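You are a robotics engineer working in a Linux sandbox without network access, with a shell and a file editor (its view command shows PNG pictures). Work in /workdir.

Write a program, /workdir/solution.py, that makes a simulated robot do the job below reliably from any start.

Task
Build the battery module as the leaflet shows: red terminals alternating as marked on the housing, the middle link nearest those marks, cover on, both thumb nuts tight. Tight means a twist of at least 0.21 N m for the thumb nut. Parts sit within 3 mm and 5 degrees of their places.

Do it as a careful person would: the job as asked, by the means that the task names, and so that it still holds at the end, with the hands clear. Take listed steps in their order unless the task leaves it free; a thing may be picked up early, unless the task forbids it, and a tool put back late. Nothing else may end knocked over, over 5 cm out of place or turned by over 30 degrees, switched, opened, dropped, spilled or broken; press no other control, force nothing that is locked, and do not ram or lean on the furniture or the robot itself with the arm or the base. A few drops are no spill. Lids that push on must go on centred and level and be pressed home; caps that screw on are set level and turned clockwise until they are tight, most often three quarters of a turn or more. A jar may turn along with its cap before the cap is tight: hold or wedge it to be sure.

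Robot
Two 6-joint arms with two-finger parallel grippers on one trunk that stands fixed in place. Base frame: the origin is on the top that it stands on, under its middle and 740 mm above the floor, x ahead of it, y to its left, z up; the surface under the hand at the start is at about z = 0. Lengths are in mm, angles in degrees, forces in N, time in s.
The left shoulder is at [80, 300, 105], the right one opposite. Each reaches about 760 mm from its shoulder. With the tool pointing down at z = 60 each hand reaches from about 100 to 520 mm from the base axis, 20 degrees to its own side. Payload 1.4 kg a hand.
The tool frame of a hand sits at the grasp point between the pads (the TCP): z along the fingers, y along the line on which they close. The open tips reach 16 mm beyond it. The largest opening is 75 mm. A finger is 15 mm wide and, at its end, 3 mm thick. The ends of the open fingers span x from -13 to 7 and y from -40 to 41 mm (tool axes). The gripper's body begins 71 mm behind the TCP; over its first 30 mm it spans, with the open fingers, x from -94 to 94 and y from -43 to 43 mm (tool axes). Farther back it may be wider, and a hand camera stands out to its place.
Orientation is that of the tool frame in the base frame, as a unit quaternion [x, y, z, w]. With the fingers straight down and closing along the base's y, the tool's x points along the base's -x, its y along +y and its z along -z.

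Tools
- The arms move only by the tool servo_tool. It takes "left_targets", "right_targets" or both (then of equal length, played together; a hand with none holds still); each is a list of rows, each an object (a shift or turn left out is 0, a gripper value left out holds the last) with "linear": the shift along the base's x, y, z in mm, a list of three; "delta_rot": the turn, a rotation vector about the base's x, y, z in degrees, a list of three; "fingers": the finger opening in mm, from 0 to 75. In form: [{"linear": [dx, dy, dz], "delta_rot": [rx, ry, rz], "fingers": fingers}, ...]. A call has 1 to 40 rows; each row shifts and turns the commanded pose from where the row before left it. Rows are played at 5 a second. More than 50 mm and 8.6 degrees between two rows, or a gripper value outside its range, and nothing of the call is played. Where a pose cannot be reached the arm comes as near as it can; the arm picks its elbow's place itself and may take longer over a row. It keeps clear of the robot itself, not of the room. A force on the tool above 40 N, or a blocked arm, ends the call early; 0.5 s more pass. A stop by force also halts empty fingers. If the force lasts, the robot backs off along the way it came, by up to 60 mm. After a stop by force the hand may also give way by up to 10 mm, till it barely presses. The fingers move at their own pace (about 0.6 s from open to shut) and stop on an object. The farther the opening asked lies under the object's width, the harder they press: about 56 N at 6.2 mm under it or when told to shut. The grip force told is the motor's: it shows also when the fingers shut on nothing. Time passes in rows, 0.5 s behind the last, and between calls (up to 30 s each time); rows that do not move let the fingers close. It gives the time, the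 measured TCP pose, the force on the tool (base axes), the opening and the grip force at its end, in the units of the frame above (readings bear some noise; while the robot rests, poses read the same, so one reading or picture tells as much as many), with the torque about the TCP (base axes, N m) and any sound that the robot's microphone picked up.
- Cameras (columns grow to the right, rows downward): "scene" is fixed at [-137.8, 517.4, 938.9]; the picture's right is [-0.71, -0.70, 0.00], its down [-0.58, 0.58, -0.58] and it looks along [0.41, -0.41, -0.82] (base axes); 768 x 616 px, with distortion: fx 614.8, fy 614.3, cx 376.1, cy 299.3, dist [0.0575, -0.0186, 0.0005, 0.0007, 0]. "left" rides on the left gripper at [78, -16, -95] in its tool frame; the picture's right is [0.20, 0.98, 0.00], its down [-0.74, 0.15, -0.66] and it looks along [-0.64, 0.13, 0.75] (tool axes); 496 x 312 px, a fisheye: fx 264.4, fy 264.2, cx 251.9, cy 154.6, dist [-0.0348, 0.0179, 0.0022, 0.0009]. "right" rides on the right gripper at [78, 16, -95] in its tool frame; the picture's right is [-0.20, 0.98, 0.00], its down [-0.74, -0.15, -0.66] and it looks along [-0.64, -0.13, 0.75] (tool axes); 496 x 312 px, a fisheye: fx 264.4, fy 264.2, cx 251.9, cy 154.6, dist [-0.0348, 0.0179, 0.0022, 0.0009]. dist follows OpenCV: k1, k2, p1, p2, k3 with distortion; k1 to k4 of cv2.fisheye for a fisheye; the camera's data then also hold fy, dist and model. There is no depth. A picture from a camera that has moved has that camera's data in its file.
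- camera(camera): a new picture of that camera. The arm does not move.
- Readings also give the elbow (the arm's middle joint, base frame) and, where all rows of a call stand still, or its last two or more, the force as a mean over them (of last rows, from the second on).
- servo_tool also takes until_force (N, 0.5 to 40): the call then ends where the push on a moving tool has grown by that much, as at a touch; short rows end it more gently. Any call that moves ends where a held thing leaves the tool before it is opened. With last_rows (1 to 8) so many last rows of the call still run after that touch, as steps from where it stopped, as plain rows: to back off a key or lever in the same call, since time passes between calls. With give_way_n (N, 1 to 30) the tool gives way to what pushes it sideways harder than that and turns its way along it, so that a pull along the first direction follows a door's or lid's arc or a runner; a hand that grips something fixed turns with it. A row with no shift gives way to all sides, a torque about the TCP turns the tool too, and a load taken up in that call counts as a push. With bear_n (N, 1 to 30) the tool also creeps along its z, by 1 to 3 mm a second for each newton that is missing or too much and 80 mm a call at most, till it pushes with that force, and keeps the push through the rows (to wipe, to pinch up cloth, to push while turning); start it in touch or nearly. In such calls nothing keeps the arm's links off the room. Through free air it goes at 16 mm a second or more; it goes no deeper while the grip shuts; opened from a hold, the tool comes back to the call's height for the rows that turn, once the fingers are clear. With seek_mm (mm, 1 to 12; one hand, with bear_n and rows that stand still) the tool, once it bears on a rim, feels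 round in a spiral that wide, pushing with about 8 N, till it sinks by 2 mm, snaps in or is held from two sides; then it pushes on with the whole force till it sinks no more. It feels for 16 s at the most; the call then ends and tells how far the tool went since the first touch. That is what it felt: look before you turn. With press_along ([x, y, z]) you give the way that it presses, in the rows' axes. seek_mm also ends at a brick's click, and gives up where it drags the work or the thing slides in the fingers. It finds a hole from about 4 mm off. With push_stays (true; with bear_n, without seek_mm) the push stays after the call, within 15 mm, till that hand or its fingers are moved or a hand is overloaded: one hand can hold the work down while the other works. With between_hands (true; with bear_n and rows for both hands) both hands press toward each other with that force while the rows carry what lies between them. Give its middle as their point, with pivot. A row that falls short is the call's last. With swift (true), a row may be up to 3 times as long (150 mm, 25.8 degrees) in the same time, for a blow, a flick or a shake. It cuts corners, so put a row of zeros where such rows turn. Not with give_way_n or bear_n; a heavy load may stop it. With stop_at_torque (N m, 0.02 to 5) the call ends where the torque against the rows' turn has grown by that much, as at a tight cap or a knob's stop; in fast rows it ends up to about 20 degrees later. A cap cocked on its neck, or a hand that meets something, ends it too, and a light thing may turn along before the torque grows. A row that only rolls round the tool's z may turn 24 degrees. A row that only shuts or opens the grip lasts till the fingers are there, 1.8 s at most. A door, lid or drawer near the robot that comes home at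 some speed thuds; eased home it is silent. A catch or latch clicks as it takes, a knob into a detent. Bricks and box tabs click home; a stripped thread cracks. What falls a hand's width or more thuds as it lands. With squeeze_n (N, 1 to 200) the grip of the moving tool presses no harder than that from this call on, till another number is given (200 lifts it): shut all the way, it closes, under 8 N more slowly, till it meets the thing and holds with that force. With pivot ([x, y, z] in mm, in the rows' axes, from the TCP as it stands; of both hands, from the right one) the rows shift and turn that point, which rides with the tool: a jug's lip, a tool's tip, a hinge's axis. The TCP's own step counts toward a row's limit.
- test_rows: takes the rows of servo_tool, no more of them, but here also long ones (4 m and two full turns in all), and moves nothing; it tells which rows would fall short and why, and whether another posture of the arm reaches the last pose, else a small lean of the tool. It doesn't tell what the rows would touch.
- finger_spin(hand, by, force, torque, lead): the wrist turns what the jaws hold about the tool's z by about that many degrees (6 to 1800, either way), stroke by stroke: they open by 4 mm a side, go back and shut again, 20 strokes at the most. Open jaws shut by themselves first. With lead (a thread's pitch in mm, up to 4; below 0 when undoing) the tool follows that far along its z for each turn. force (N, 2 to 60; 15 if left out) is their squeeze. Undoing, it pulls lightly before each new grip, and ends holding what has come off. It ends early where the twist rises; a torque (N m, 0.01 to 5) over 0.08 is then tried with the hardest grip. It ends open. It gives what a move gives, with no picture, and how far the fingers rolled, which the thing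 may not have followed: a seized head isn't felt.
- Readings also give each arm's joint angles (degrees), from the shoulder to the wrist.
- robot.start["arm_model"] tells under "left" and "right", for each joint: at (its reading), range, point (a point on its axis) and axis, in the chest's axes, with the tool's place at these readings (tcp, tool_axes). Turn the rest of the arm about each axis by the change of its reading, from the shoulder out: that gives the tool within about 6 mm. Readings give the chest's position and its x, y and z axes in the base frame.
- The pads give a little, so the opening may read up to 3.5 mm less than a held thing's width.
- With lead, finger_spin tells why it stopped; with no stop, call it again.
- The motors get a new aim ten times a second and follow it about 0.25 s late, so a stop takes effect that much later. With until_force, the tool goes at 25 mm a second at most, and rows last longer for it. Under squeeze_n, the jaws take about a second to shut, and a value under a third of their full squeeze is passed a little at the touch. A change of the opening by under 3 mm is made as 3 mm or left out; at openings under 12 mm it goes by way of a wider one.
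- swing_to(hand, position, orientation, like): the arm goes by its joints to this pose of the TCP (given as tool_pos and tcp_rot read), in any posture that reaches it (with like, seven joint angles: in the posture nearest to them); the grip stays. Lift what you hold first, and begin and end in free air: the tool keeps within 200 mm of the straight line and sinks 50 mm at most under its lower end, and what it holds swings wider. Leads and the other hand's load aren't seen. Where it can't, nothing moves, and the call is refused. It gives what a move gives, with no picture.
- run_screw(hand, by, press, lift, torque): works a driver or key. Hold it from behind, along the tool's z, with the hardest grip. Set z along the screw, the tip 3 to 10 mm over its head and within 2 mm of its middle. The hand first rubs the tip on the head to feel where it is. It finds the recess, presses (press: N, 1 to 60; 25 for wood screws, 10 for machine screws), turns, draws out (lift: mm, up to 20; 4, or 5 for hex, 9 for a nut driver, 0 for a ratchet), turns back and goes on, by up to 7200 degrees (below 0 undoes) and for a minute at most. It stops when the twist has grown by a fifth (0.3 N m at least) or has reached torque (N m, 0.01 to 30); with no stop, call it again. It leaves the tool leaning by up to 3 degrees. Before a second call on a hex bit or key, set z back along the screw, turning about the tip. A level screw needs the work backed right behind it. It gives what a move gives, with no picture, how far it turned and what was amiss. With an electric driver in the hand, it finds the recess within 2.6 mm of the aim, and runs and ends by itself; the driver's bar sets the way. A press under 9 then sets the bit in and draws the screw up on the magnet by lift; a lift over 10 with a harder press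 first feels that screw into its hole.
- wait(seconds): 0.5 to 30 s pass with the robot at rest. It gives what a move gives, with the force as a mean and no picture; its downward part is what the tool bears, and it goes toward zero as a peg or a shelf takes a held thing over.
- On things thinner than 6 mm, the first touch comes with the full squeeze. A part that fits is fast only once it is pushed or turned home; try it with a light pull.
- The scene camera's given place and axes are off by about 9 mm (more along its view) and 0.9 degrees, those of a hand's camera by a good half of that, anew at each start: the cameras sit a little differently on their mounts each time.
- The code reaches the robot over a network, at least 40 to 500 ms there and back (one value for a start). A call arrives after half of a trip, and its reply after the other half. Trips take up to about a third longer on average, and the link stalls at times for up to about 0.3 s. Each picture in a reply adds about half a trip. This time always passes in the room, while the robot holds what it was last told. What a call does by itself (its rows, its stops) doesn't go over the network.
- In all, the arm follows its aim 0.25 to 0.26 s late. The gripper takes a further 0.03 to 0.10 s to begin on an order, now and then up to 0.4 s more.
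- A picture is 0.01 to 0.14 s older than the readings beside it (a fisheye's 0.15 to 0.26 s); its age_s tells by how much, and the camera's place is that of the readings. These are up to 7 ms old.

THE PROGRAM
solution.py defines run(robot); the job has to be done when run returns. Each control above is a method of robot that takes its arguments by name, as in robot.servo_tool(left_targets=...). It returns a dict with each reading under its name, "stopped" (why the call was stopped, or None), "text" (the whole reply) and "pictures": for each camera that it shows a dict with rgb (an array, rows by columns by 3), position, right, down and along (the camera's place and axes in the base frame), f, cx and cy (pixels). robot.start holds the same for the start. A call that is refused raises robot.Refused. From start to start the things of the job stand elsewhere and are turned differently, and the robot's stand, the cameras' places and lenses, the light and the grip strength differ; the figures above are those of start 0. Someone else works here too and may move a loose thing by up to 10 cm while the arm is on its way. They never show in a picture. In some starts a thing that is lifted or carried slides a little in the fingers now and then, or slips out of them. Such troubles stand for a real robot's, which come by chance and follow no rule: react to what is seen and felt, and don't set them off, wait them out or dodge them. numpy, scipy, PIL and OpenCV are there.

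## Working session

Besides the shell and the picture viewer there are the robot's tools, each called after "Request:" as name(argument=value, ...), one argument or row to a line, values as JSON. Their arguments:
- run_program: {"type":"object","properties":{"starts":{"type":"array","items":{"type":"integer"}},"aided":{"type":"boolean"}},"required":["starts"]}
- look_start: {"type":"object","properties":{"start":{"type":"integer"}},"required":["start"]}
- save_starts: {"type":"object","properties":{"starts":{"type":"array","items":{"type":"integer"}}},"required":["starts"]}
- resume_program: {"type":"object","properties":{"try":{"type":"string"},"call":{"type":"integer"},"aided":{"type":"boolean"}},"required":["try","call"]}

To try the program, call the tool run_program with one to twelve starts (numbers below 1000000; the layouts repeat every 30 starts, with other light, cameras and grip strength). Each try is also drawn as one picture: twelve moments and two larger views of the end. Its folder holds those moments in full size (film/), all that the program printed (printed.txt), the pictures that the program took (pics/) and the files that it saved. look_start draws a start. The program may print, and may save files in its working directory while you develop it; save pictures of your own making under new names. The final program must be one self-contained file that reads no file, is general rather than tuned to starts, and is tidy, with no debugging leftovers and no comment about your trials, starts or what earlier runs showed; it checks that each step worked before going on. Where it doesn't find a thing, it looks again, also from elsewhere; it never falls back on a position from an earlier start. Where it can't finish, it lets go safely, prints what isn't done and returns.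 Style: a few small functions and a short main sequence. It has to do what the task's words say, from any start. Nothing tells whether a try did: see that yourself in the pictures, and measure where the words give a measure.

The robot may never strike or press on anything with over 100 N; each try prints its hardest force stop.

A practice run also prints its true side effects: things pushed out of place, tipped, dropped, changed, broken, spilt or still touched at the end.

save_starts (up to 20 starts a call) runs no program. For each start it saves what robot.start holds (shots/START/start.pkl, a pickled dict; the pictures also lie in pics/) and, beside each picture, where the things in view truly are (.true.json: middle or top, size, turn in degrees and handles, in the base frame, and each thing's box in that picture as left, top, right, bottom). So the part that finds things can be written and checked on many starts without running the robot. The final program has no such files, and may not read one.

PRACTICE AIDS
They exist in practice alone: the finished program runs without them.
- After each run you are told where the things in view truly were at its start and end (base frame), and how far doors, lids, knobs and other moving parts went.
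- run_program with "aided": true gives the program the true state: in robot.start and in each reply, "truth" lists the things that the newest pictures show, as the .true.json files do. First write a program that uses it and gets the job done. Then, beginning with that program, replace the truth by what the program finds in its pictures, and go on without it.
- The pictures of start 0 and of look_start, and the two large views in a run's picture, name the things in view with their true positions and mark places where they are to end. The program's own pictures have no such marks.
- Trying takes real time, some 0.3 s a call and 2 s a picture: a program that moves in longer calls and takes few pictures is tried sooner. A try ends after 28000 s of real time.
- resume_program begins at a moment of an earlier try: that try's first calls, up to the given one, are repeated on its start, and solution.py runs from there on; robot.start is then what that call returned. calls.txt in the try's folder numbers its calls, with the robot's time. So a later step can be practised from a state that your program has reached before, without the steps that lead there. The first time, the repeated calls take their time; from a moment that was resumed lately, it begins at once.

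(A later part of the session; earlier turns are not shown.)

```bash
cd /workdir/src; cat d_view.py g_find.py
```

```text
# ---------------------------------------------------------------- pictures

# Middle and half width of the hue, then the ranges of saturation and of value.
COLOURS = {
    TABLE: (143, 35, .13, .5, .15, 2), STEEL: (0, 999, -1, .18, .25, 2), BLACK: (0, 999, -1, .5, -1, .32),
    AMBER: (37, 8, .6, 2, .3, 2), RED: (0, 11, .4, 2, .2, 2), BLUE: (214, 20, .45, 2, .1, 2),
    TAN: (42, 14, .2, .53, .12, 2), ORANGE: (18, 10, .45, 2, .16, 2), COPPER: (26, 18, .24, 2, .15, 2),
    BRASS: (60, 30, .35, .75, .1, 2), YELLOW: (49, 10, .46, 2, .35, 2), PAPER: (0, 999, -1, .22, .55, 9)}
TABLE_GREEN = np.array([.375, .49, .42])


def balance(rgb, gain):
    """The gain that gives the mat its true green, or the given gain if too little of the mat shows."""
    pixels = cv2.blur(rgb, (3, 3))[::4, ::4].reshape(-1, 3).astype(np.float32)
    red, green, blue = pixels.T
    mat = pixels[(green > 1.18 * red) & (green > 1.02 * blue) & (green > 30)]
    return TABLE_GREEN / np.median(mat, 0) if len(mat) > 400 else gain


def colour_maps(image):
    """For each colour, how well each pixel has it."""
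    def ramp(x):
        return np.clip(x + .5, 0, 1)

    hue, sat, val = cv2.split(cv2.cvtColor(cv2.GaussianBlur(image, (0, 0), .8), cv2.COLOR_RGB2HSV))
    maps = np.full((OTHER + 1,) + hue.shape, .5, np.float32)
    for colour, (middle, spread, sat_low, sat_high, val_low, val_high) in COLOURS.items():
        maps[colour] = (ramp((spread - abs((hue - middle + 180) % 360 - 180)) / 8)
                        * ramp((sat - sat_low) / .12) * ramp((sat_high - sat) / .12)
                        * ramp((val - val_low) / .1) * ramp((val_high - val) / .1))
    return maps


def sample(image, pixels):
    pixels = pixels.astype(np.float32)
    return cv2.remap(image, pixels[..., 0], pixels[..., 1], cv2.INTER_LINEAR, borderMode=cv2.BORDER_REPLICATE)


class View:
    """A picture with its lens, the camera's pose and what of the robot stood in front of it."""

    def __init__(self, picture, arm=None):
        self.arm, self.postures, self.blockers = arm, {}, []
        self.gain = balance(picture['rgb'], arm.lens.gain if arm else 1 / 255)
        self.image = (picture['rgb'] * self.gain).astype(np.float32)
        self.maps = colour_maps(self.image)
        self.size = np.array(self.image.shape[1::-1])
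        self.fisheye = picture['model'] == 'fisheye'
        self.dist = np.array(picture['dist'], float)
        self.focal = np.array([picture['f'], picture['fy']])
        self.centre = np.array([picture['cx'], picture['cy']])
        axes = np.column_stack([picture['right'], picture['down'], picture['along']])
        self.pose = frame(picture['position'], Rotation.from_matrix(axes).as_matrix())

    def project(self, points):
        """The pixels of points in the camera's frame."""
        x, y, z = np.moveaxis(points, -1, 0)
        k = self.dist
        if self.fisheye:
            radius = np.hypot(x, y) + 1e-9
            angle = np.arctan2(radius, z)
            scale = angle * np.polyval([*k[3::-1], 1], angle ** 2) / radius
            return np.stack([x * scale, y * scale], -1) * self.focal + self.centre
        x, y = x / np.maximum(z, 1e-3), y / np.maximum(z, 1e-3)
        square = np.minimum(x * x + y * y, 3)
        scale = np.polyval([k[4], k[1], k[0], 1], square) + 2 * k[2] * y + 2 * k[3] * x
        return np.stack([x * scale + k[3] * square, y * scale + k[2] * square], -1) * self.focal + self.centre

    def rays(self, pixels):
        """Unit rays through the pixels, in the camera's frame."""
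        flat = (np.reshape(pixels, (-1, 1, 2)) - self.centre) / self.focal
        undistort = cv2.fisheye.undistortPoints if self.fisheye else cv2.undistortPoints
        flat = undistort(flat, np.eye(3), self.dist)[:, 0]
        return unit(np.c_[flat, np.ones(len(flat))])

    def covers(self, points):
        pixels = self.project(points)
        return ((pixels > 3) & (pixels < self.size - 4)).all(-1) & (points[..., 2] > 15)

    def cast(self, rays, things):
        """Depth and colour of what the rays meet first among the things and the robot."""
        depths, colours = np.full(len(rays), np.inf), np.full(len(rays), TABLE)
        for model, pose in self.blockers + [(thing.model, inv(self.pose) @ thing.pose) for thing in things]:
            near = np.flatnonzero(norm(np.cross(rays, carry(pose, model.middle)), axis=1) < model.radius)
            if len(near):
                depth, colour = model.cast(pose, rays[near])
                colours[near] = np.where(depth < depths[near], colour, colours[near])
                depths[near] = np.minimum(depth, depths[near])
        return depths, colours

    def depths(self, things):
        """The depth of the nearest thing round every sixth pixel."""
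        grid = np.stack(np.meshgrid(*(np.arange(0, side + 6, 6.) for side in self.size)), -1)
        depths = self.cast(self.rays(grid), things)[0].reshape(grid.shape[:2])
        return cv2.erode(np.minimum(depths, 1e4).astype(np.float32), np.ones((3, 3)))

    def sees(self, points, things):
        """The pixels of points in the room, and whether the view of each is free."""
        points = carry(inv(self.pose), points)
        pixels = self.project(points)
        return pixels, self.covers(points) & (sample(self.depths(things), pixels / 6) > norm(points, axis=-1) - 10)


class Outline:
    """Points along the visible colour borders of a thing, with their pixels and outward normals."""

    def __init__(self, view, thing, scene, spacing=4):
        self.view, pose = view, inv(view.pose) @ thing.pose
        starts, ends, left, right = thing.model.edges.transpose(1, 0, 2)
        sight = starts - inv(pose)[:3, 3]
        rims = np.flatnonzero(((left * sight).sum(1) < 0) != ((right * sight).sum(1) < 0))
        lengths = norm(view.project(carry(pose, starts[rims])) - view.project(carry(pose, ends[rims])), axis=1)
        counts = np.clip(np.round(lengths / spacing), lengths > 1.2, 60).astype(int)
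        edge = np.repeat(rims, counts)
        share = np.concatenate([(np.arange(count) + .5) / count for count in counts] + [[]])
        local = starts[edge] + (ends - starts)[edge] * share[:, None]
        points, colours = carry(pose, local), thing.model.edge_colours[edge]
        along = unit((ends - starts)[edge]) @ pose[:3, :3].T
        outward = np.cross(points, along)
        outward = unit(outward * (outward * ((left + right)[edge] @ pose[:3, :3].T)).sum(1, keepdims=True))
        rays = unit(unit(points) + np.multiply.outer([0, 1.6, -1.6], outward) / view.focal[0])
        depths, met = (found.reshape(3, -1) for found in view.cast(rays.reshape(-1, 3), scene))
        depths = depths - norm(points, axis=1)
        keep = view.covers(points) & (depths[0] > -.7) & (depths[1] > -12) & (colours != BULK)
        keep &= (met[1] != colours) & (met[2] == colours) & ((met[1] != BULK) | (depths[1] > 20))
        self.edge, self.share = edge[keep], share[keep]
        self.worth = 1.5 / (1 + np.bincount(self.edge)[self.edge] / 4)
        self.local, self.points, self.colours = local[keep], points[keep], colours[keep]
        self.pixels = view.project(self.points)
        self.tangents = unit(view.project(self.points + .05 * along[keep]) - self.pixels)
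        normals = self.tangents[:, ::-1] * (-1, 1)
        away = view.project(self.points + .05 * outward[keep]) - self.pixels
        self.normals = normals * np.sign((normals * away).sum(1, keepdims=True))

    def gaps(self, reach):
        """How far outward the picture's edge lies from each point (pixels), and how sure that is."""
        steps = np.arange(-reach - 3, reach + 3.1, .5)
        lines = self.pixels[:, None] + steps[:, None] * self.normals[:, None]
        profile = sum(sample(self.view.image, lines + k * self.tangents[:, None]) for k in (-1, 0, 1)) / 3
        slope = norm(profile[:, 2:] - profile[:, :-2], axis=2)
        before, here, after = slope[:, 4:-6], slope[:, 5:-5], slope[:, 6:-4]
        own = np.zeros(lines.shape[:2])
        for colour in set(self.colours):
            own[self.colours == colour] = sample(self.view.maps[colour], lines[self.colours == colour])
        match, steps = own[:, 2:-10] * (1 - own[:, 10:-2]), steps[6:-6]
        score = ((here >= before) & (here >= after)) * np.minimum(here / .05, 1) ** 2 * here ** .5
        score *= (match + .03) * np.exp(-.5 * (steps / reach) ** 2)
        best = np.arange(len(score)), score.argmax(1)
        gaps = steps[best[1]] + .25 * (before - after)[best] / np.minimum((before + after - 2 * here)[best], -1e-6)
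        weights = np.minimum(here[best] / .06, 1) * np.minimum(2 * match[best] + .1, 1) * (score[best] > 0)
        return gaps * (weights > 0), weights

    def contrast(self, pose):
        """For an array of poses of the thing: how many points have its colour inside and not outside."""
        pixels, total = self.view.project(carry(inv(self.view.pose) @ pose, self.local)), np.zeros(len(pose))
        for colour, step in itertools.product(set(self.colours), (-3.5, -1.5, 1.5, 3.5)):
            spots = (pixels + step * self.normals)[:, self.colours == colour]
            total -= np.sign(step) * sample(self.view.maps[colour], spots).sum(1) * (.15 if colour == STEEL else .5)
        return total

    def slopes(self, thing):
        """How far the points move outward (pixels) for small steps of the camera and of the thing."""
        moved = self.view.project(self.points + .01 * np.eye(3)[:, None]) - self.pixels
        push = (moved * self.normals).sum(2).T / .01
        own = push @ (inv(self.view.pose) @ thing.pose)[:3, :3]
        return (-np.c_[push, np.radians(np.cross(self.points, push))],
                np.c_[own, np.radians(np.cross(self.local, own))])


def fit(views, things, scene, doubts, reaches=(8, 6, 4, 3, 2)):
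    """Moves cameras and things, as far as their doubts allow, till outlines and edges agree.

    Returns for each pair of view and thing how many outline points agree and how many there are.
    """
    items = list(views) + list(things)
    starts = [item.pose for item in items]
    stiffness = np.concatenate([np.maximum(doubts.get(item, np.zeros(6)), 1e-3) ** -2. for item in items])
    for reach in reaches:
        rows, spans = [np.zeros((0, 6 * len(items) + 3))], {}
        for view, thing in itertools.product(views, things):
            outline = Outline(view, thing, scene)
            first = sum(map(len, rows))
            spans[view, thing] = slice(first, first + len(outline.points))
            if len(outline.points):
                slopes = np.zeros((len(outline.points), len(items), 6))
                slopes[:, items.index(view)], slopes[:, items.index(thing)] = outline.slopes(thing)
                rows.append(np.column_stack([slopes.reshape(len(slopes), -1), *outline.gaps(reach), outline.worth]))
        rows = np.vstack(rows)
        slopes, (gaps, weights, worth) = rows[:, :-3], rows[:, -3:].T
        moved = np.concatenate([to_step(inv(start) @ item.pose) for start, item in zip(starts, items)])
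        misses = gaps
        for scale in reach / np.array([1, 1.5, 2, 2.5, 2.5]):
            pull = slopes.T * (2 * worth * weights / (1 + (misses / scale) ** 2) ** 2)
            steps = np.linalg.solve(pull @ slopes + np.diag(stiffness), pull @ gaps - stiffness * moved)
            misses = gaps - slopes @ steps
        for item, step in zip(items, steps.reshape(-1, 6)):
            item.pose = item.pose @ to_pose(step)
    good = weights * (abs(misses) < 1)
    return {pair: (good[span].sum(), len(good[span])) for pair, span in spans.items()}


def scan(views, thing, scene, reach, turns, count=13, plane=None):
    """Shifts and turns the thing, on the bench or in this frame's plane, to where its colours show best."""
    plane = shift(*thing.pose[:3, 3]) if plane is None else plane
    steps = (np.unique(np.linspace(-end, end, count)) for end in np.broadcast_to(reach, 2))
    shifts = np.array([plane @ shift(x, y) @ inv(plane) for x, y in itertools.product(*steps)])
    start, best = thing.pose, (-np.inf, None)
    for angle in turns:
        thing.pose = plane @ turn(2, angle) @ inv(plane) @ start
        poses = shifts @ thing.pose
        scores = sum(Outline(view, thing, scene + [thing], 5).contrast(poses) for view in views)
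        best = max(best, (scores.max(), poses[scores.argmax()]), key=lambda pair: pair[0])
    thing.pose = best[1]


def swivel(view, thing, scene, reach=6):
    """Turns a camera whose aim is only roughly known till the thing's colours show best."""
    steps = np.linspace(-reach, reach, 25)
    sight = unit((inv(view.pose) @ thing.pose)[:3, 3])
    across = unit(np.cross(sight, (0, 1, 0)))
    spins = np.array(list(itertools.product(steps, steps, steps[2::5]))) @ [across, np.cross(sight, across), sight]
    cameras = np.tile(view.pose, (len(spins), 1, 1))
    cameras[:, :3, :3] = view.pose[:3, :3] @ Rotation.from_rotvec(spins, degrees=True).as_matrix()
    scores = Outline(view, thing, scene, 7).contrast(view.pose @ inv(cameras) @ thing.pose)
    view.pose = cameras[scores.argmax()]


# ---------------------------------------------------------------- finding things

GRID = np.stack(np.meshgrid(np.arange(-150, 850, 6.), np.arange(-800, 800, 6.)), -1)
# Doubts are standard deviations of a step in the thing's own frame.
STANDING = np.array([12, 12, 0, 0, 0, 12])
ROUGH_CAMERA = np.array([12, 12, 12, 3, 3, 3])
CAMERA_DOUBT = np.array([2, 2, 2, .4, .4, .4])
# The colour and height by which things are spotted, and the turns to try.
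SIGNS = {'holder': (TAN, 70, range(0, 360, 10)), 'cell': (BLUE, 45, range(0, 360, 15)),
         'cover': (YELLOW, 5, range(0, 360, 5)), 'link': (ORANGE, 11, range(0, 180, 15)), 'nut': (BRASS, 12, [0])}
MARKS = {'housing': [(100 * i, 57 * j, 0) for i in BOTH for j in BOTH] + [(128 * i, 0, 0) for i in BOTH],
         'cover': [(82 * i, 0, 0) for i in BOTH]}


def grid_at(height):
    return np.dstack([GRID, np.full(GRID.shape[:2], height)])


def vote(views, colour, height, scene):
    """For each spot of the grid: the share of views with that colour there, and how many see it."""
    total = count = 0
    for view in views:
        pixels, free = view.sees(grid_at(height), scene)
        total, count = total + free * sample(view.maps[colour], pixels), count + free
    return total / (count + .5), count


def peaks(votes, blur, marks):
    """The spots, best first, round which the blurred votes show these marks at some turn."""
    votes, match = np.log(cv2.GaussianBlur(votes, (0, 0), blur / 6) + .02), -np.inf
    for offsets in np.round(carry(turn(2, np.arange(0, 180, 4)), marks) / 6).astype(int):
        match = np.maximum(match, np.mean([np.roll(votes, -offset[:2], (1, 0)) for offset in offsets], axis=0))
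    tops = (match == cv2.dilate(match, np.ones((7, 7)))) & (match > np.log(.045))
    return GRID[tops][np.argsort(-match[tops])]


def best_views(views, thing, scene, count=3):
    """The views that show most of the thing's outline."""
    sizes = [len(Outline(view, thing, scene + [thing]).points) for view in views]
    return [views[k] for k in np.argsort(sizes)[::-1][:count] if sizes[k] > 8]


def agreement(results, item):
    """The share of outline points that agree, over the pairs of a fit with this view or thing."""
    good, count = np.sum([result for pair, result in results.items() if item in pair], axis=0)
    return good / (count + 8)


def refine(views, thing, scene, doubt=STANDING, reaches=(6, 4, 3, 2)):
    """Fits a thing to views that may each be a little off; returns its agreement."""
    views = [copy.copy(view) for view in views]
    doubts = {thing: doubt, **dict.fromkeys(views, CAMERA_DOUBT)}
    return agreement(fit(views, [thing], scene + [thing], doubts, reaches), thing)


def spot(kind, model, views, scene, count, area):
    """Up to that many new things of a kind that the views show within an area of the grid."""
    colour, height, turns = SIGNS[kind]
    votes, found = vote(views, colour, height, scene)[0] * area, []
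    for place in peaks(votes, 16 if kind == 'holder' else 5, MARKS.get(kind, [(0, 0, 0)]))[:2 * count + 4]:
        thing, known = Thing(kind, shift(*place), model), scene + [other for _, other in found]
        chosen = best_views(views, thing, known)
        if chosen and gap(shift(*place, height)[None, :3, 3], known)[0] > 8:
            scan(chosen, thing, known, 48 if kind == 'holder' else 18, turns, 17 if kind == 'holder' else 11)
            quality = refine(chosen, thing, known)
            note('spot', kind, thing.pose, quality, len(chosen))
            if quality > .37:
                found.append((quality, thing))
    things = []
    for _, thing in sorted(found, key=lambda pair: -pair[0]):
        if gap(carry(thing.pose, model.middle), scene + things)[0] > 4:
            things.append(thing)
    return things[:count]


def spot_housing(views):
    """The housing, known by its amber clamps, or None."""
    for place in peaks(vote(views, AMBER, 14, [])[0], 12, MARKS['housing'])[:3]:
        for view in map(copy.copy, best_views(views, Thing('housing', shift(*place) @ turn(2, -90)), [], 4)):
            housing = Thing('housing', shift(*place))
            scan([view], housing, [], 50, range(-180, 1, 10), 13)
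            scan([view], housing, [], 12, range(-6, 7, 3), 7)
            results = fit([view], [housing], [housing], {view: ROUGH_CAMERA}, (12, 10, 8, 6, 4, 3, 2))
            note('housing', housing.pose, agreement(results, view))
            if agreement(results, view) > .5:
                return housing
    return None


def spot_wall(views, housing):
    """The wall behind the bench: it stands where the green mat ends."""
    green, count = vote(views, TABLE, 0, [housing])
    behind = carry(inv(housing.pose), grid_at(0))[..., 1]
    mat = cv2.erode(((green > .5) & (count > 1)).astype(np.uint8), np.ones((3, 3))) > 0
    return Thing('wall', housing.pose @ shift(y=np.percentile(behind[mat], 99.8) + 6))


def spot_leaflet(views, housing):
    leaflet = Thing('leaflet', housing.pose @ shift(y=240))
    chosen = best_views(views, leaflet, [housing], 5)
    scan(chosen, leaflet, [housing], 130, range(-12, 13, 3), 33)
    quality = refine(chosen, leaflet, [housing])
    note('leaflet', leaflet.pose, quality)
    return leaflet if quality > .3 else None


def calibrate_mount(arm, views):
    """Finds where the camera sits on the hand from the outline of the fingers."""
    steps = []
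    for view in map(copy.copy, views):
        fingers = [Thing('finger', shift(y=sign * view.postures[arm][1] / 2), FINGERS[sign]) for sign in BOTH]
        view.pose, view.blockers = arm.mount, []
        results = fit([view], fingers, fingers, {view: np.array([5, 5, 5, .4, .4, .4])}, (24, 24, 16, 12, 8, 6, 4, 3, 2))
        steps.append((agreement(results, view), to_step(inv(arm.mount) @ view.pose)))
    best = max(quality for quality, _ in steps)
    if best < .5:
        raise Trouble(f'the {arm.side} camera does not show its fingers')
    arm.mount = arm.mount @ to_pose(np.median([step for quality, step in steps if quality > best - .1], axis=0))
```

```bash
cd /workdir/src; cat h_bench.py; cd ../dev; cat build.py spy.py x4.py off.py nt.sh; ls; ls /workdir; ls /workdir/* -d | head -50
```

```text
# ---------------------------------------------------------------- the bench

class Bench:
    """The robot's arms and cameras, and what is known of the things in front of them."""

    def __init__(self, robot):
        self.robot, self.arms = robot, [Arm(robot, 'left'), Arm(robot, 'right')]
        self.arms[0].other, self.arms[1].other = self.arms[::-1]
        self.overview = View(robot.start['pictures']['scene']).pose
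        self.housing, self.things, self.area, self.faults = None, [], None, []
        self.lost = [Thing('holder', shift())] + [Thing('separator', slot) for slot in SLOTS]
        self.lost += [Thing(kind, shift()) for kind, seats in SEATS.items() for _ in seats if kind != 'separator']

    def loose(self, kind):
        return [thing for thing in self.things if thing.kind == kind and thing.seat is None]

    def module(self):
        return [thing for thing in self.things if thing.seat is not None]

    def besides(self, *things):
        return [thing for thing in self.things if thing not in things]

    def group(self, thing):
        """The things that move with this one: the holder and its separators go together."""
        things = self.things + self.lost
        holder = next(each for each in things if each.kind == 'holder')
        rack = [holder] + [each for each in things if each.kind == 'separator'
                           and min(apart(holder.pose @ slot, each.pose)[0] for slot in SLOTS) < 6]
        return rack if thing in rack else [thing]

    def lose(self, thing):
        group = self.group(thing)
        self.things, self.lost = self.besides(*group), self.lost + group

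    def stage(self, view):
        """Sets a view's pose, and what of the robot it shows, from the arms' postures."""
        view.pose = view.arm.tool(view.postures[view.arm][0]) @ view.arm.mount if view.arm else self.overview
        view.blockers = [(model, inv(view.pose) @ pose) for arm, posture in view.postures.items()
                         for model, pose in arm.pieces(*posture) if (arm, model) != (view.arm, CAMERA)]
        return view

    def look(self, arm=None):
        """A new view from this arm's camera, or from the scene camera."""
        name = arm.side if arm else 'scene'
        view = View(self.robot.camera(camera=name)['pictures'][name], arm)
        view.postures = {each: (each.angles, each.opening) for each in self.arms}
        if arm:
            arm.places.append((arm.tool() @ arm.mount)[:3, 3])
        return self.stage(view)

    def travel(self, arm, goal):
        arm.anchor()
        if slack(goal) < 0:
            raise Trouble('a place is out of reach')
        arm.follow(route(arm, goal, self.besides(arm.load) + arm.other.body()))

    def face(self, arm, points, distance, plan=None):
        """Brings the arm's camera to a new place where it sees the points well, from about that far.

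        With a plan (postures that the other arm will take) it keeps out of their way, looks across
        the other camera's line of sight in the last of them, and may stay where it is.
        """
        def worth(local):
            ratio = norm(local, axis=-1) / distance
            return (sample(window, view.project(local)) > .9) * (local[..., 2] > 0) * ratio ** 2 / (.5 + ratio ** 4)

        view = copy.copy(arm.lens)
        view.arm, view.postures = arm, {arm: (arm.angles, arm.opening)}
        window = self.stage(view).depths([]) > 150
        window = cv2.erode(window.astype(np.float32), np.ones((5, 5)), borderValue=0)
        window = cv2.resize(window, None, fx=6, fy=6)
        postures, others = np.vstack([arm.angles, lookouts()]), [arm.other.angles, *(plan or [])]
        cameras = arm.tool(postures) @ arm.mount
        scores = np.concatenate([worth(carry(inv(part), points)).sum(1) for part in np.array_split(cameras, 16)])
        liking = 1 - abs(postures - arm.angles).max(1) / 900
        for place in [] if plan else arm.places[-8:]:
            liking *= np.clip(norm(cameras[:, :3, 3] - place, axis=1) / 90, .1, 1)
        if plan:
            eyes = np.vstack([cameras[:, :3, 3], (arm.other.tool(plan[-1]) @ arm.other.mount)[:3, 3]])
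            rays = unit(eyes - points.mean(0))
            liking *= 1.2 - (rays[:-1] @ rays[-1]) ** 2
        liking[0] *= 1.2
        things = self.things + [piece for angles in others for piece in arm.other.body(angles)]
        rooms, found = {}, []
        for k in [0, *np.argsort(-scores * liking)[:600], *range(1, 400)]:
            if sum(room > 22 for room in rooms.values()) < 24:
                rooms[k] = clearance(arm, postures[k][None], things, arm.opening)[0][0]
        enough = np.clip(max(rooms.values()) - 4, 0, 22)
        for k in [k for k in rooms if rooms[k] > enough][:24]:
            view.postures = {arm: (postures[k], arm.opening), arm.other: (others[-1], 30)}
            local = carry(inv(self.stage(view).pose), points)
            free = view.cast(unit(local), self.things)[0] > norm(local, axis=1) - 25
            found.append(((worth(local) * free).sum() * liking[k], k))
        for _, k in sorted(found, reverse=True)[:4]:
            with contextlib.suppress(Trouble):
                return self.travel(arm, postures[k]) if k else None
        raise Trouble(f'the {arm.side} arm finds no place to look from')


@functools.cache
def lookouts():
    """Many postures that hold a camera high over the bench, looking down."""
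    postures = RANDOM.uniform((-105, -65, 30, 20, -50, -100), (105, 55, 130, 83, 50, 100), (60000, 6))
    tool = chain(postures)[-1]
    x, y, z = tool[:, :3, 3].T
    return postures[(z > 70) & (z < 300) & (np.hypot(x, y) > 170) & (tool[:, 2, :3] @ (-.64, 0, .75) < -.4)]


def sightings(bench, views, rough=False):
    """The views that show the housing well, each with the camera's pose that this tells."""
    found = []
    for view in views:
        if len(Outline(view, bench.housing, bench.things).points) > 100:
            moved = copy.copy(view)
            if rough:
                swivel(moved, bench.housing, bench.things)
            results = fit([moved], [bench.housing], bench.things, {moved: ROUGH_CAMERA}, (10, 8, 6, 4, 3, 2))
            note('register', view.arm and view.arm.side, agreement(results, moved), inv(view.pose) @ moved.pose)
            if agreement(results, moved) > .45:
                found.append((view, moved.pose))
    return found


def register(bench, views, rough=False):
    """Calibrates the arms and the scene camera on the housing in these views."""
    for view, pose in sightings(bench, views, rough):
        if view.arm:
            view.arm.sightings.append((view.postures[view.arm][0], pose, bench.housing.pose))
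            view.arm.calibrate()
        else:
            bench.overview = pose


def first_views(bench, bearings):
    """Views from close over the arms' own bases, where nothing can be in the way."""
    views = []
    for arm in bench.arms:
        for bearing, heading in bearings:
            place = shift(*arm.base[:2, 3]) @ turn(2, bearing * arm.sign) @ shift(195, 0, 200)
            raised = [arm.angles - (0, 15, 0, 0, 0, 0)] if arm.tool()[2, 3] < 160 else []
            arm.follow(arm.sweep(*raised, arm.solve(place @ aim(heading * arm.sign, 15))))
            views.append(bench.look(arm))
    return views + [bench.look()]


def survey(bench):
    """Finds the housing and the furniture and calibrates the arms; returns the views taken."""
    views = first_views(bench, [(0, 0), (-60, 0), (-25, 0)])
    for arm in bench.arms:
        calibrate_mount(arm, [view for view in views if view.arm is arm])
    bench.housing = spot_housing([bench.stage(view) for view in views])
    if not bench.housing:
        views += first_views(bench, [(-45, 25), (-10, -25)])
        bench.housing = spot_housing(views)
    if not bench.housing:
        raise Trouble('the housing is not in sight')
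    bench.things = [bench.housing]
    steps = [to_step(view.pose @ inv(pose) @ bench.housing.pose) for view, pose in sightings(bench, views, True)]
    bench.housing.pose = to_pose(np.mean(steps, axis=0) * (1, 1, 0, 0, 0, 1))
    bench.housing.seat = bench.housing.pose
    register(bench, views, rough=True)
    leaflet = spot_leaflet([bench.stage(view) for view in views], bench.housing)
    if not leaflet:
        raise Trouble('the leaflet is not in sight')
    wall = spot_wall(views, bench.housing)
    middle = sum(arm.frames(arm.angles)[0][:2, 3] for arm in bench.arms) / 2
    bench.things += [leaflet, wall, Thing('mast', shift(*middle - (60, 0)))]
    x, y, _ = np.moveaxis(carry(inv(bench.housing.pose), grid_at(0)), -1, 0)
    reach = np.min([norm(GRID - arm.base[:2, 3], axis=2) for arm in bench.arms], axis=0)
    free = gap(grid_at(2).reshape(-1, 3), bench.things).reshape(reach.shape) > 0
    bench.area = (abs(x) < 640) & (y > -430) & (reach > 60) & (reach < 760) & free
    for arm, side in itertools.product(bench.arms, (-130, 130, 0)):
        points = carry(bench.housing.pose, bench.housing.model.skin[::40])
        around = carry(bench.housing.pose @ shift(side, -.4 * abs(side)), bench.housing.model.skin[::40] * (1, 2, 0))
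        bench.face(arm, np.vstack([points, around]), 330 if side else 250)
        views.append(bench.look(arm))
        register(bench, views[-1:], rough=len(arm.sightings) < 3)
    return [bench.stage(view) for view in views]


def recognise(bench, views, area):
    """Takes those of the lost things that the views show within an area back among the known ones."""
    for kind in SIGNS:
        groups = [bench.group(thing) for thing in bench.lost if thing.kind == kind]
        found = spot(kind, joined(groups[0]).model, views, bench.things, len(groups), area) if groups else []
        for group, thing in zip(groups, found):
            move_together(group, thing.pose)
            bench.things, bench.lost = bench.things + group, [each for each in bench.lost if each not in group]


def explore(bench, arm, views, area):
    """A view of what the views show least of an area, and of spots that have a lost thing's colour."""
    points, seen, hints = grid_at(20)[::3, ::3][area[::3, ::3]], 0, 0
    for view in views:
        seen += view.sees(points[None], bench.things)[1][0] / (1 + (norm(points - view.pose[:3, 3], axis=1) / 550) ** 4)
    for kind in {thing.kind for thing in bench.lost} & set(SIGNS) if views else ():
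        hints += cv2.blur(vote(views, *SIGNS[kind][:2], bench.things)[0], (3, 3))[::3, ::3][area[::3, ::3]] ** 2
    weights = np.exp(-1.5 * seen) + 100 * hints + np.zeros(len(points))
    chosen = RANDOM.choice(len(points), 400, p=weights / weights.sum())
    bench.face(arm, points[chosen], 330)
    return bench.look(arm)


def search(bench, views=()):
    """Looks from one place after another till no thing is lost; without views, first where it last was."""
    area = bench.area
    if bench.lost and not views:
        area = area & np.any([norm(GRID - thing.pose[:2, 3], axis=2) < 150 for thing in bench.lost], axis=0)
    for attempt in range(12):
        if views:
            recognise(bench, views, area)
        if not bench.lost:
            return
        area = area if attempt < 4 and area.any() else bench.area
        for arm in bench.arms:
            if attempt > 1 or norm(GRID[area].mean(0) - arm.base[:2, 3]) < 620:
                with contextlib.suppress(Trouble):
                    views = [*views[-18:], explore(bench, arm, views, area)]
    raise Trouble('not in sight: ' + ', '.join(thing.kind for thing in bench.lost))


import glob,sys
def lib(): return ''.join(open(f).read() for f in sorted(glob.glob('/workdir/src/*.py')))
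if __name__=='__main__':
    s=lib()
    for f in sys.argv[1:]: s+='\n\n'+open(f).read()
    open('/workdir/solution.py','w').write(s)
import pickle,time,os
LOG=[];T0=time.time()
np.set_printoptions(precision=2,suppress=True,linewidth=200)
def _f(x):
    if isinstance(x,np.ndarray) and x.shape==(4,4): return str(np.round(to_step(x),1))
    if isinstance(x,tuple): return '('+','.join(map(_f,x))+')'
    if isinstance(x,(float,np.floating)): return '%.2f'%x
    return str(x)
def note(*a):
    with open('notes.txt','a') as f: print('[%d c%.0f r%.0f]'%(len(LOG)-1,next((r['clock'] for _,_,r in LOG[::-1] if 'clock' in r),0),time.time()-T0),' '.join(' '.join(map(_f,a)).replace('[ ','[ ').split()).replace('[ ','[').replace('-0. ','0 ').replace('. ',' '),file=f)
class Spy:
    def __init__(s,robot): s.r=robot;s.start=robot.start;s.Refused=robot.Refused;LOG.append(('start',{},robot.start))
    def __getattr__(s,name):
        if name.startswith('__') or name=='first': raise AttributeError(name)
        def call(**kw):
            r=getattr(s.r,name)(**kw);LOG.append((name,kw,r));return r
        return call
def save(): pickle.dump(LOG,open('log.pkl','wb'))
def checkpoint(bench,name='ck'):
    R=bench.robot;bench.robot=None
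    for a in bench.arms: a.robot=None
    def pack(t): return dict(kind=t.kind,pose=t.pose,seat=t.seat)
    d=dict(start=getattr(R,'first',LOG[0][2]),things=[pack(t) for t in bench.things],lost=[pack(t) for t in bench.lost],overview=bench.overview,area=bench.area,
      arms=[{k:getattr(a,k) for k in('errors','sightings','places','bias','command','mount','angles','opening','reading','drift','grip')}|{'hold':a.hold and tuple(a.hold)}|{'gain':a.lens.gain,'load':bench.things.index(a.load) if a.load else None} for a in bench.arms])
    pickle.dump(d,open('%s%d.pkl'%(name,len(LOG)-1),'wb'))
    if name=='ck': note('checkpoint')
    bench.robot=R
    for a in bench.arms: a.robot=R
def restore(path,robot):
    d=pickle.load(open(path,'rb'));start=robot.start
    robot.start=pickle.load(open(os.path.dirname(path)+'/log.pkl','rb'))[0][2] if 'start' not in d else d['start']
    b=Bench(robot);first=robot.start;robot.start=start;robot.first=first
    def un(x): t=Thing(x['kind'],x['pose']);t.seat=x.get('seat');t.old=x.get('placed');return t
    b.things=[un(x) for x in d['things']];b.lost=[un(x) for x in d['lost']];b.overview=d['overview'];b.area=d['area'];b.housing=b.things[0]
    b.housing.seat=b.housing.pose
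    for t in b.things:
        if t.old:
            s=min((b.housing.pose@s for s in SEATS[t.kind]),key=lambda s:apart(s,t.pose)[0])
            t.seat=t.pose=s@turn(2,180*(apart(s,t.pose)[1]>90))
    for a,x in zip(b.arms,d['arms']):
        for k,v in x.items():
            if k not in('gain','load'): setattr(a,k,v)
        if x.get('hold'): a.hold=Hold(*x['hold'])
        a.load=None if x['load'] is None else b.things[x['load']]
    return b
def draw(view,things,scene=None,k=2,gamma=.7):
    im=cv2.resize((np.clip(view.image[...,::-1],0,1)**gamma*255).astype(np.uint8),None,fx=k,fy=k,interpolation=cv2.INTER_CUBIC)
    for th in things:
        o=Outline(view,th,scene or things)
        if not len(o.pixels): continue
        g,w=o.gaps(2)
        for u,t,gg,ww in zip(o.pixels,o.tangents,g,w):
            p=(u+.5)*k-.5
            cv2.line(im,tuple(((p-t*k*.7)*16).astype(int)),tuple(((p+t*k*.7)*16).astype(int)),(255,255,0) if ww>.5 and abs(gg)<1 else (255,0,255),1,cv2.LINE_AA,4)
    return im[::-1,::-1].copy() if view.fisheye else im
def show(name,views,things,scene):
    cv2.imwrite('v%03d_%s.jpg'%(len(LOG)-1,name),np.vstack([draw(v,things,scene) for v in views]),[1,92])
_run=run
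def run(robot):
    try: _run(Spy(robot))
    finally:
        save();print('real',time.time()-T0)
# offline: restore a checkpoint and feed the logged replies from there
import os,sys,pickle
import build;exec(build.lib());exec(open('/workdir/dev/spy.py').read())
from mont import mont
os.makedirs('/tmp/rp',exist_ok=True);os.chdir('/tmp/rp')
def note(*a): print(' '.join(' '.join(map(_f,a)).split()).replace('[ ','[').replace('-0. ','0 ').replace('. ',' '))
def checkpoint(*a): pass
_L={}
def at(run,ck):
    d='/workdir/runs/'+run
    if d not in _L: _L.clear();_L[d]=pickle.load(open(d+'/log.pkl','rb'))
    L=_L[d];k0=int(''.join(c for c in ck if c.isdigit()))
    class Rb:
        start=L[0][2];Refused=KeyError;k=k0
        def __getattr__(s,n):
            if n=='first' or n.startswith('__'): raise AttributeError
            def call(**kw):
                s.k+=1;assert L[s.k][0]==n,(s.k,n,L[s.k][0]);return L[s.k][2]
            return call
    LOG[:]=L[:k0+1]
    b=restore(d+'/'+ck+'.pkl',Rb())
    for a in b.arms:
        if a.load: a.load.pose=a.tool()@a.grip
    return b
#!/bin/bash
# notes of a try, without the survey's lines
for d in /workdir/runs/$1*; do echo == $(basename $d); grep -v -e register -e ' spot ' -e checkpoint $d/notes.txt | grep -E "${2:-.}" | cut -c1-${3:-200}; done
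a.png
b.png
ba.py
build.py
cal1.pkl
cal2.pkl
cam.py
dims.json
dims2.json
dv.py
dv2.py
e1.py
e21.py
e22.py
ed.py
ev.py
ev0.py
ev2.py
explib.py
fake.py
fing.py
geo.py
hba.pkl
hsv.pkl
hviews.pkl
kin.py
kin2.py
l0.png
l1.png
lay.py
lg.py
m0.png
m1.png
m2.png
mont.py
nt.sh
o1.txt
o2.txt
off.py
p1.py
p2.py
plot.py
rp.py
spy.py
t1.py
t10.py
t11.py
t12.py
t13.py
t14.py
t15.py
t16.py
t17.py
t18.py
t19.py
t2.py
t20.py
t21.py
t22.py
t23.py
t24.py
t25.py
t26.py
t27.py
t28.py
t29.py
t3.py
t30.py
t31.py
t32.py
t33.py
t34.py
t35.py
t36.py
t4.py
t40.py
t41.py
t42.py
t43.py
t44.py
t45.py
t5.py
t6.py
t7.py
t8.py
t9.py
vis.py
x1.py
x2.py
x3.py
x4.py
x5.py
x9.py
dev
pics
runs
shots
solution.py
src
start0
/workdir/dev
/workdir/pics
/workdir/runs
/workdir/shots
/workdir/solution.py
/workdir/src
/workdir/start0
```

```bash
cd /workdir/dev; ./nt.sh 023_start69 'MOVE nut|MISHAP|tap|lowered' 170 | awk '/MOVE nut/{f=1} f' | head -60; ls /workdir/runs/023_start69 | grep -v jpg | tr '\n' ' ' | cut -c1-1500; cat x5.py | head -40
```

```text
[396 c1136 r1029] MOVE nut left (15,0,22) 60 0 0 -4.73 [492.4 89.5 0 0 0 0.9] [363.6 305.7 137.5 0 0 32.8]
[413 c1191 r1080] tap 0 [-0.3 -0.4 16.6 -0.1 -0.1 -0.2] [0 0 0 0 0 0.]
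[414 c1194 r1084] lowered -1 [0 0.6 6.1 -0.5 -0.9 0.1] [1.3 0 4.7]
[416 c1201 r1093] lowered 17.10 [0.7 -1.2 7.1 -1.6 0.4 -0.2] [-1.8 -0.1 -8.2]
[417 c1204 r1098] lowered 6.10 [1.1 -1.1 6.7 -0.4 0 0.4] [5 1.6 3.5]
[578 c1590 r1490] MOVE nut left (15,0,26) 60 0 0 -4.97 [136.8 81 0 0 0 2 ] [373.7 100.9 137.5 0 0 62.8]
[600 c1658 r1546] tap 0 [0.3 -0.4 15 -0.1 -0.1 0.1] [0 0 0 0 0 -0.]
[601 c1662 r1552] lowered -1 [0.2 0.1 10 -1.5 0.1 -0.1] [-1.6 0.5 1.3]
[605 c1676 r1567] tap 1 [-0.7 -0.8 16.1 0.1 0.1 -0.1] [0 0 0 0 0 -0.]
[606 c1680 r1571] lowered -1 [0.2 1.3 9.8 -1.3 0.2 0 ] [0 0.8 1.9]
[607 c1684 r1574] tap 2 [0.5 -0.2 15.5 -0.1 0 0 ] [0 0 0 0 0 -0.]
[608 c1687 r1579] lowered -1 [0.8 1.5 10 -1.3 0.2 0.1] [-0.7 -0.1 3.6]
[611 c1698 r1588] tap 3 [-2.1 -0.3 16.6 0 0 0 ] [0 0 0 0 0 -0.]
[612 c1702 r1593] lowered -1 [0.5 2 9.9 -1.4 0 0 ] [-1.2 2.2 3.4]
[617 c1715 r1606] tap 4 [2 -1.7 16.4 -0.1 0 0 ] [0 0 0 0 0 -0.]
[618 c1719 r1610] lowered -1 [1.1 2.1 9.7 -1.2 0.1 0.1] [-1.1 0.8 1.5]
[620 c1726 r1617] tap 5 [-0.9 3.1 16.1 0.1 0 -0.2] [0 0 0 0 0 -0.]
[621 c1730 r1622] lowered -1 [0.7 2.9 9.6 -0.9 -0.3 0 ] [0.3 1.1 3.2]
[625 c1744 r1635] tap 6 [-0.2 -1.6 16.1 0.1 0.1 0.1] [0 0 0 0 0 -0.]
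[626 c1748 r1640] lowered -1 [0.9 2.3 9.8 -1.1 0.2 0.1] [1.2 -2 4.1]
[627 c1752 r1645] tap 7 [2.6 -0.4 14.6 -0.2 0 0.1] [0 0 0 0 0 -0.]
[628 c1755 r1650] lowered -1 [0.4 1.9 9.4 -1.2 0.1 0.1] [-2.7 2.8 1 ]
[633 c1768 r1665] tap 8 [-3.3 2.4 16 0.2 0 -0.1] [0 0 0 0 0 -0.]
[634 c1772 r1669] lowered -1 [-0.3 2 10 -1.4 0.2 -0.1] [1.7 -1.2 5.5]
[638 c1786 r1681] tap 9 [0.9 -2.7 17.3 -0.1 0.1 -0.1] [0 0 0 0 0 -0.]
[639 c1790 r1685] lowered -1 [-0.4 2.9 9.9 -1 0.1 -0.2] [2.2 -0.9 4.7]
[642 c1801 r1696] tap 10 [-0.4 2.6 17.6 -0.2 0 -0.1] [0 0 0 0 0 -0.]
[643 c1805 r1700] lowered -1 [0.2 1.5 9.7 -1.3 0.1 0.1] [0.1 0.3 4 ]
[646 c1816 r1711] tap 11 [-2.5 0.1 16.6 -0.1 0 0 ] [0 0 0 0 0 -0.]
[647 c1819 r1715] lowered -1 [1.2 1.6 9.9 -1.3 0 0.2] [1.2 -1.6 5.6]
[652 c1832 r1730] tap 12 [3.3 -1.1 15.2 0.3 0 0 ] [0 0 0 0 0 -0.]
[653 c1836 r1733] lowered -1 [0.5 2.1 10.3 -1.4 0.2 0 ] [-3.8 2.1 0.1]
[654 c1840 r1736] tap 13 [-2.3 3.2 16.3 -0.2 0.1 -0.2] [0 0 0 0 0 -0.]
[655 c1843 r1741] lowered -1 [0.5 1.7 10.2 -1.2 -0.2 -0.2] [1.2 0.4 5.6]
[656 c1847 r1745] tap 14 [1.1 -3.7 15.4 0.2 -0.2 0.1] [0 0 0 0 0 -0.]
[657 c1851 r1750] lowered -1 [-0.2 1.4 10.3 -1.6 0 -0.1] [-0.2 0 2.8]
[660 c1862 r1760] tap 15 [1.7 2 16.7 0.1 0 -0.2] [0 0 0 0 0 -0.]
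[661 c1865 r1764] lowered -1 [-0.5 1.9 10.4 -1.3 0.2 -0.1] [1.9 -2.2 7.3]
[665 c1875 r1775] tap 16 [0.6 0.7 15.4 0.3 0.1 0 ] [0 0 0 0 0 -0.]
[666 c1878 r1780] lowered -1 [0.6 3 10 -1.2 -0.4 0 ] [-0.9 -0.2 3.7]
[670 c1893 r1795] tap 17 [0.8 -0.8 15.8 0 0 0.1] [0 0 0 0 0 -0.]
[671 c1897 r1800] lowered -1 [0.5 2.1 9.9 -1.3 0.2 0.1] [-3.3 2.8 -0.1]
[675 c1911 r1816] tap 18 [-0.3 1.6 15.6 0.1 0 0.1] [0 0 0 0 0 -0.]
[676 c1915 r1820] lowered -1 [0.3 1.4 10 -1.2 0 0 ] [1 0.2 3.5]
[678 c1922 r1828] tap 19 [-0.9 -0.6 15.4 0.2 0.1 0 ] [0 0 0 0 0 -0.]
[679 c1926 r1832] lowered -1 [-0.1 1.7 10.1 -1.5 0.2 0 ] [-2 1.2 1.8]
[685 c1942 r1848] tap 20 [2 -0.7 14.4 0.1 0 0 ] [0 0 0 0 0 -0.]
[686 c1946 r1852] lowered -1 [-0.3 0.7 10 -1.2 0 0 ] [1.4 -1.1 4.4]
[689 c1957 r1863] tap 21 [-2.8 2.1 16.2 0 0 0 ] [0 0 0 0 0 -0.]
[690 c1960 r1867] lowered -1 [-0.3 2 9.9 -1.2 0.2 -0.1] [1.1 -2.4 5.5]
[693 c1971 r1875] tap 22 [0.7 -2.3 15.5 0.2 0 0 ] [0 0 0 0 0 -0.]
[694 c1975 r1879] lowered -1 [0.4 2.8 9.9 -1 0.1 -0.2] [0.6 -0.9 5.3]
[697 c1986 r1889] tap 23 [0.6 1.6 15.9 0.1 0 0 ] [0 0 0 0 0 -0.]
[698 c1990 r1894] lowered -1 [0.1 2.4 9.9 -1.1 0 0 ] [0.9 0.1 4.6]
[698 c1990 r1894] MISHAP the nut does not go into its place
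[706 c2007 r1913] tap 0 [-0.1 0.3 16 0 0 0 ] [0 0 0 0 0 -0.]
[707 c2011 r1917] lowered -1 [0.9 1.5 9.9 -1.2 0.1 0 ] [0.8 -1.1 5.3]
[710 c2022 r1927] tap 1 [0.2 -1.2 16.8 -0.1 0 0 ] [0 0 0 0 0 -0.]
[711 c2025 r1932] lowered -1 [0.4 1.9 9.8 -1.2 0.1 0 ] [1 -1 5.9]
[713 c2032 r1939] tap 2 [0.4 0.6 15.8 0 0.2 0 ] [0 0 0 0 0 -0.]
calls.txt ck1045.pkl ck113.pkl ck1277.pkl ck140.pkl ck1486.pkl ck171.pkl ck196.pkl ck226.pkl ck248.pkl ck25.pkl ck266.pkl ck289.pkl ck312.pkl ck335.pkl ck369.pkl ck396.pkl ck53.pkl ck578.pkl ck808.pkl ck83.pkl film film.png loc1048.pkl loc1050.pkl loc116.pkl loc118.pkl loc1280.pkl loc1282.pkl loc144.pkl loc146.pkl loc174.pkl loc178.pkl loc199.pkl loc201.pkl loc229.pkl loc231.pkl loc251.pkl loc253.pkl loc268.pkl loc270.pkl loc28.pkl loc292.pkl loc294.pkl loc30.pkl loc315.pkl loc317.pkl loc339.pkl loc342.pkl loc371.pkl loc373.pkl loc399.pkl loc401.pkl loc56.pkl loc581.pkl loc584.pkl loc59.pkl loc811.pkl loc813.pkl loc86.pkl loc88.pkl log.pkl mea100.pkl mea1018.pkl mea103.pkl mea1040.pkl mea1059.pkl mea1076.pkl mea1092.pkl mea111.pkl mea1110.pkl mea1125.pkl mea1143.pkl mea1160.pkl mea1175.pkl mea1192.pkl mea1207.pkl mea1226.pkl mea1245.pkl mea1248.pkl mea1272.pkl mea128.pkl mea1294.pkl mea131.pkl mea1313.pkl mea138.pkl mea1484.pkl mea155.pkl mea159.pkl mea162.pkl mea169.pkl mea191.pkl mea207.pkl mea212.pkl mea215.pkl mea224.pkl mea239.pkl mea243.pkl mea277.pkl mea280.pkl mea287.pkl mea302.pkl mea310.pkl mea325.pkl mea333.pkl mea355.pkl mea358.pkl mea367.pkl mea38.pkl mea382.pkl mea394.pkl mea409.pkl mea41.pkl mea51.pkl mea576.pkl mea593.pkl mea596.pkl mea613.pkl mea629.pkl mea648.pkl mea662.pkl mea681.pkl mea703.pkl mea717.pkl mea72.pkl mea732.pkl mea743.pkl mea748.pkl mea75.pkl mea760.pkl mea776.pkl mea798.pkl mea803.pkl mea81.pkl mea822.pkl mea834.pkl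 mea850.pkl mea863.pkl mea
def tell(bench,arm,seat,what,pic=True):
    r=arm.reply;tr=''
    if pic:
        t=bench.robot.camera(camera=arm.other.side).get('truth',[])
        tr=[(x['centre'][2],x['yaw']) for x in t if 'nut' in x['name'] and x['centre'][2]>100]
    note(what,inv(seat)@arm.tool()@arm.grip,'M',r[arm.side+'_moment'],arm.opening,r[arm.side+'_grasp_force'],tr,[(k,v) for k,v in r.items() if k not in bench.robot.first and k not in('text','pictures','truth') and 'allow' not in k and 'mean f' not in k])
    return tr
def run(robot):
    robot=Spy(robot)
    try:
        bench=restore('/workdir/runs/016_start26/ck194.pkl',robot)
        seat,hold=pickle.load(open('/workdir/runs/016_start26/move.pkl','rb'));hold=Hold(*hold)
        arm=bench.arms[1];nut=min(bench.loose('nut'),key=lambda t:apart(t.pose,seat)[0])
        arm.grip=shift(-3,0,1)@arm.grip;arm.load=nut;nut.pose=arm.tool()@arm.grip
        start=shift(z=1.7)@seat
        global THREAD
        THREAD=.3
        note('TIGHT',tighten(arm,hold,start));THREAD=1
        tell(bench,arm,seat,'tight')
        a=-yaw(inv(seat)@nut.pose)+2
        for k in range(12):
            stroke(arm,shift(z=1)@seat,a,a+3);a+=3;tell(bench,arm,seat,'more')
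            if a>97: break
        let_go(arm,hold);nut.pose=nut.seat=seat
        checkpoint(bench)
        assemble(bench,'nut')
    except Trouble as e: print('TROUBLE',e);note('TROUBLE',e)
    finally:
        save();print('real',time.time()-T0)
```

```bash
cd /workdir/dev; for s in 62 80 67 82 69 96; do ./nt.sh 023_start$s 'locate' 140 | awk '{ if ($5<0.45) print}'; done; grep -l "seek_mm" *.py
```

```text
== 023_start62
== 023_start80
== 023_start67
== 023_start82
== 023_start69
== 023_start96
```

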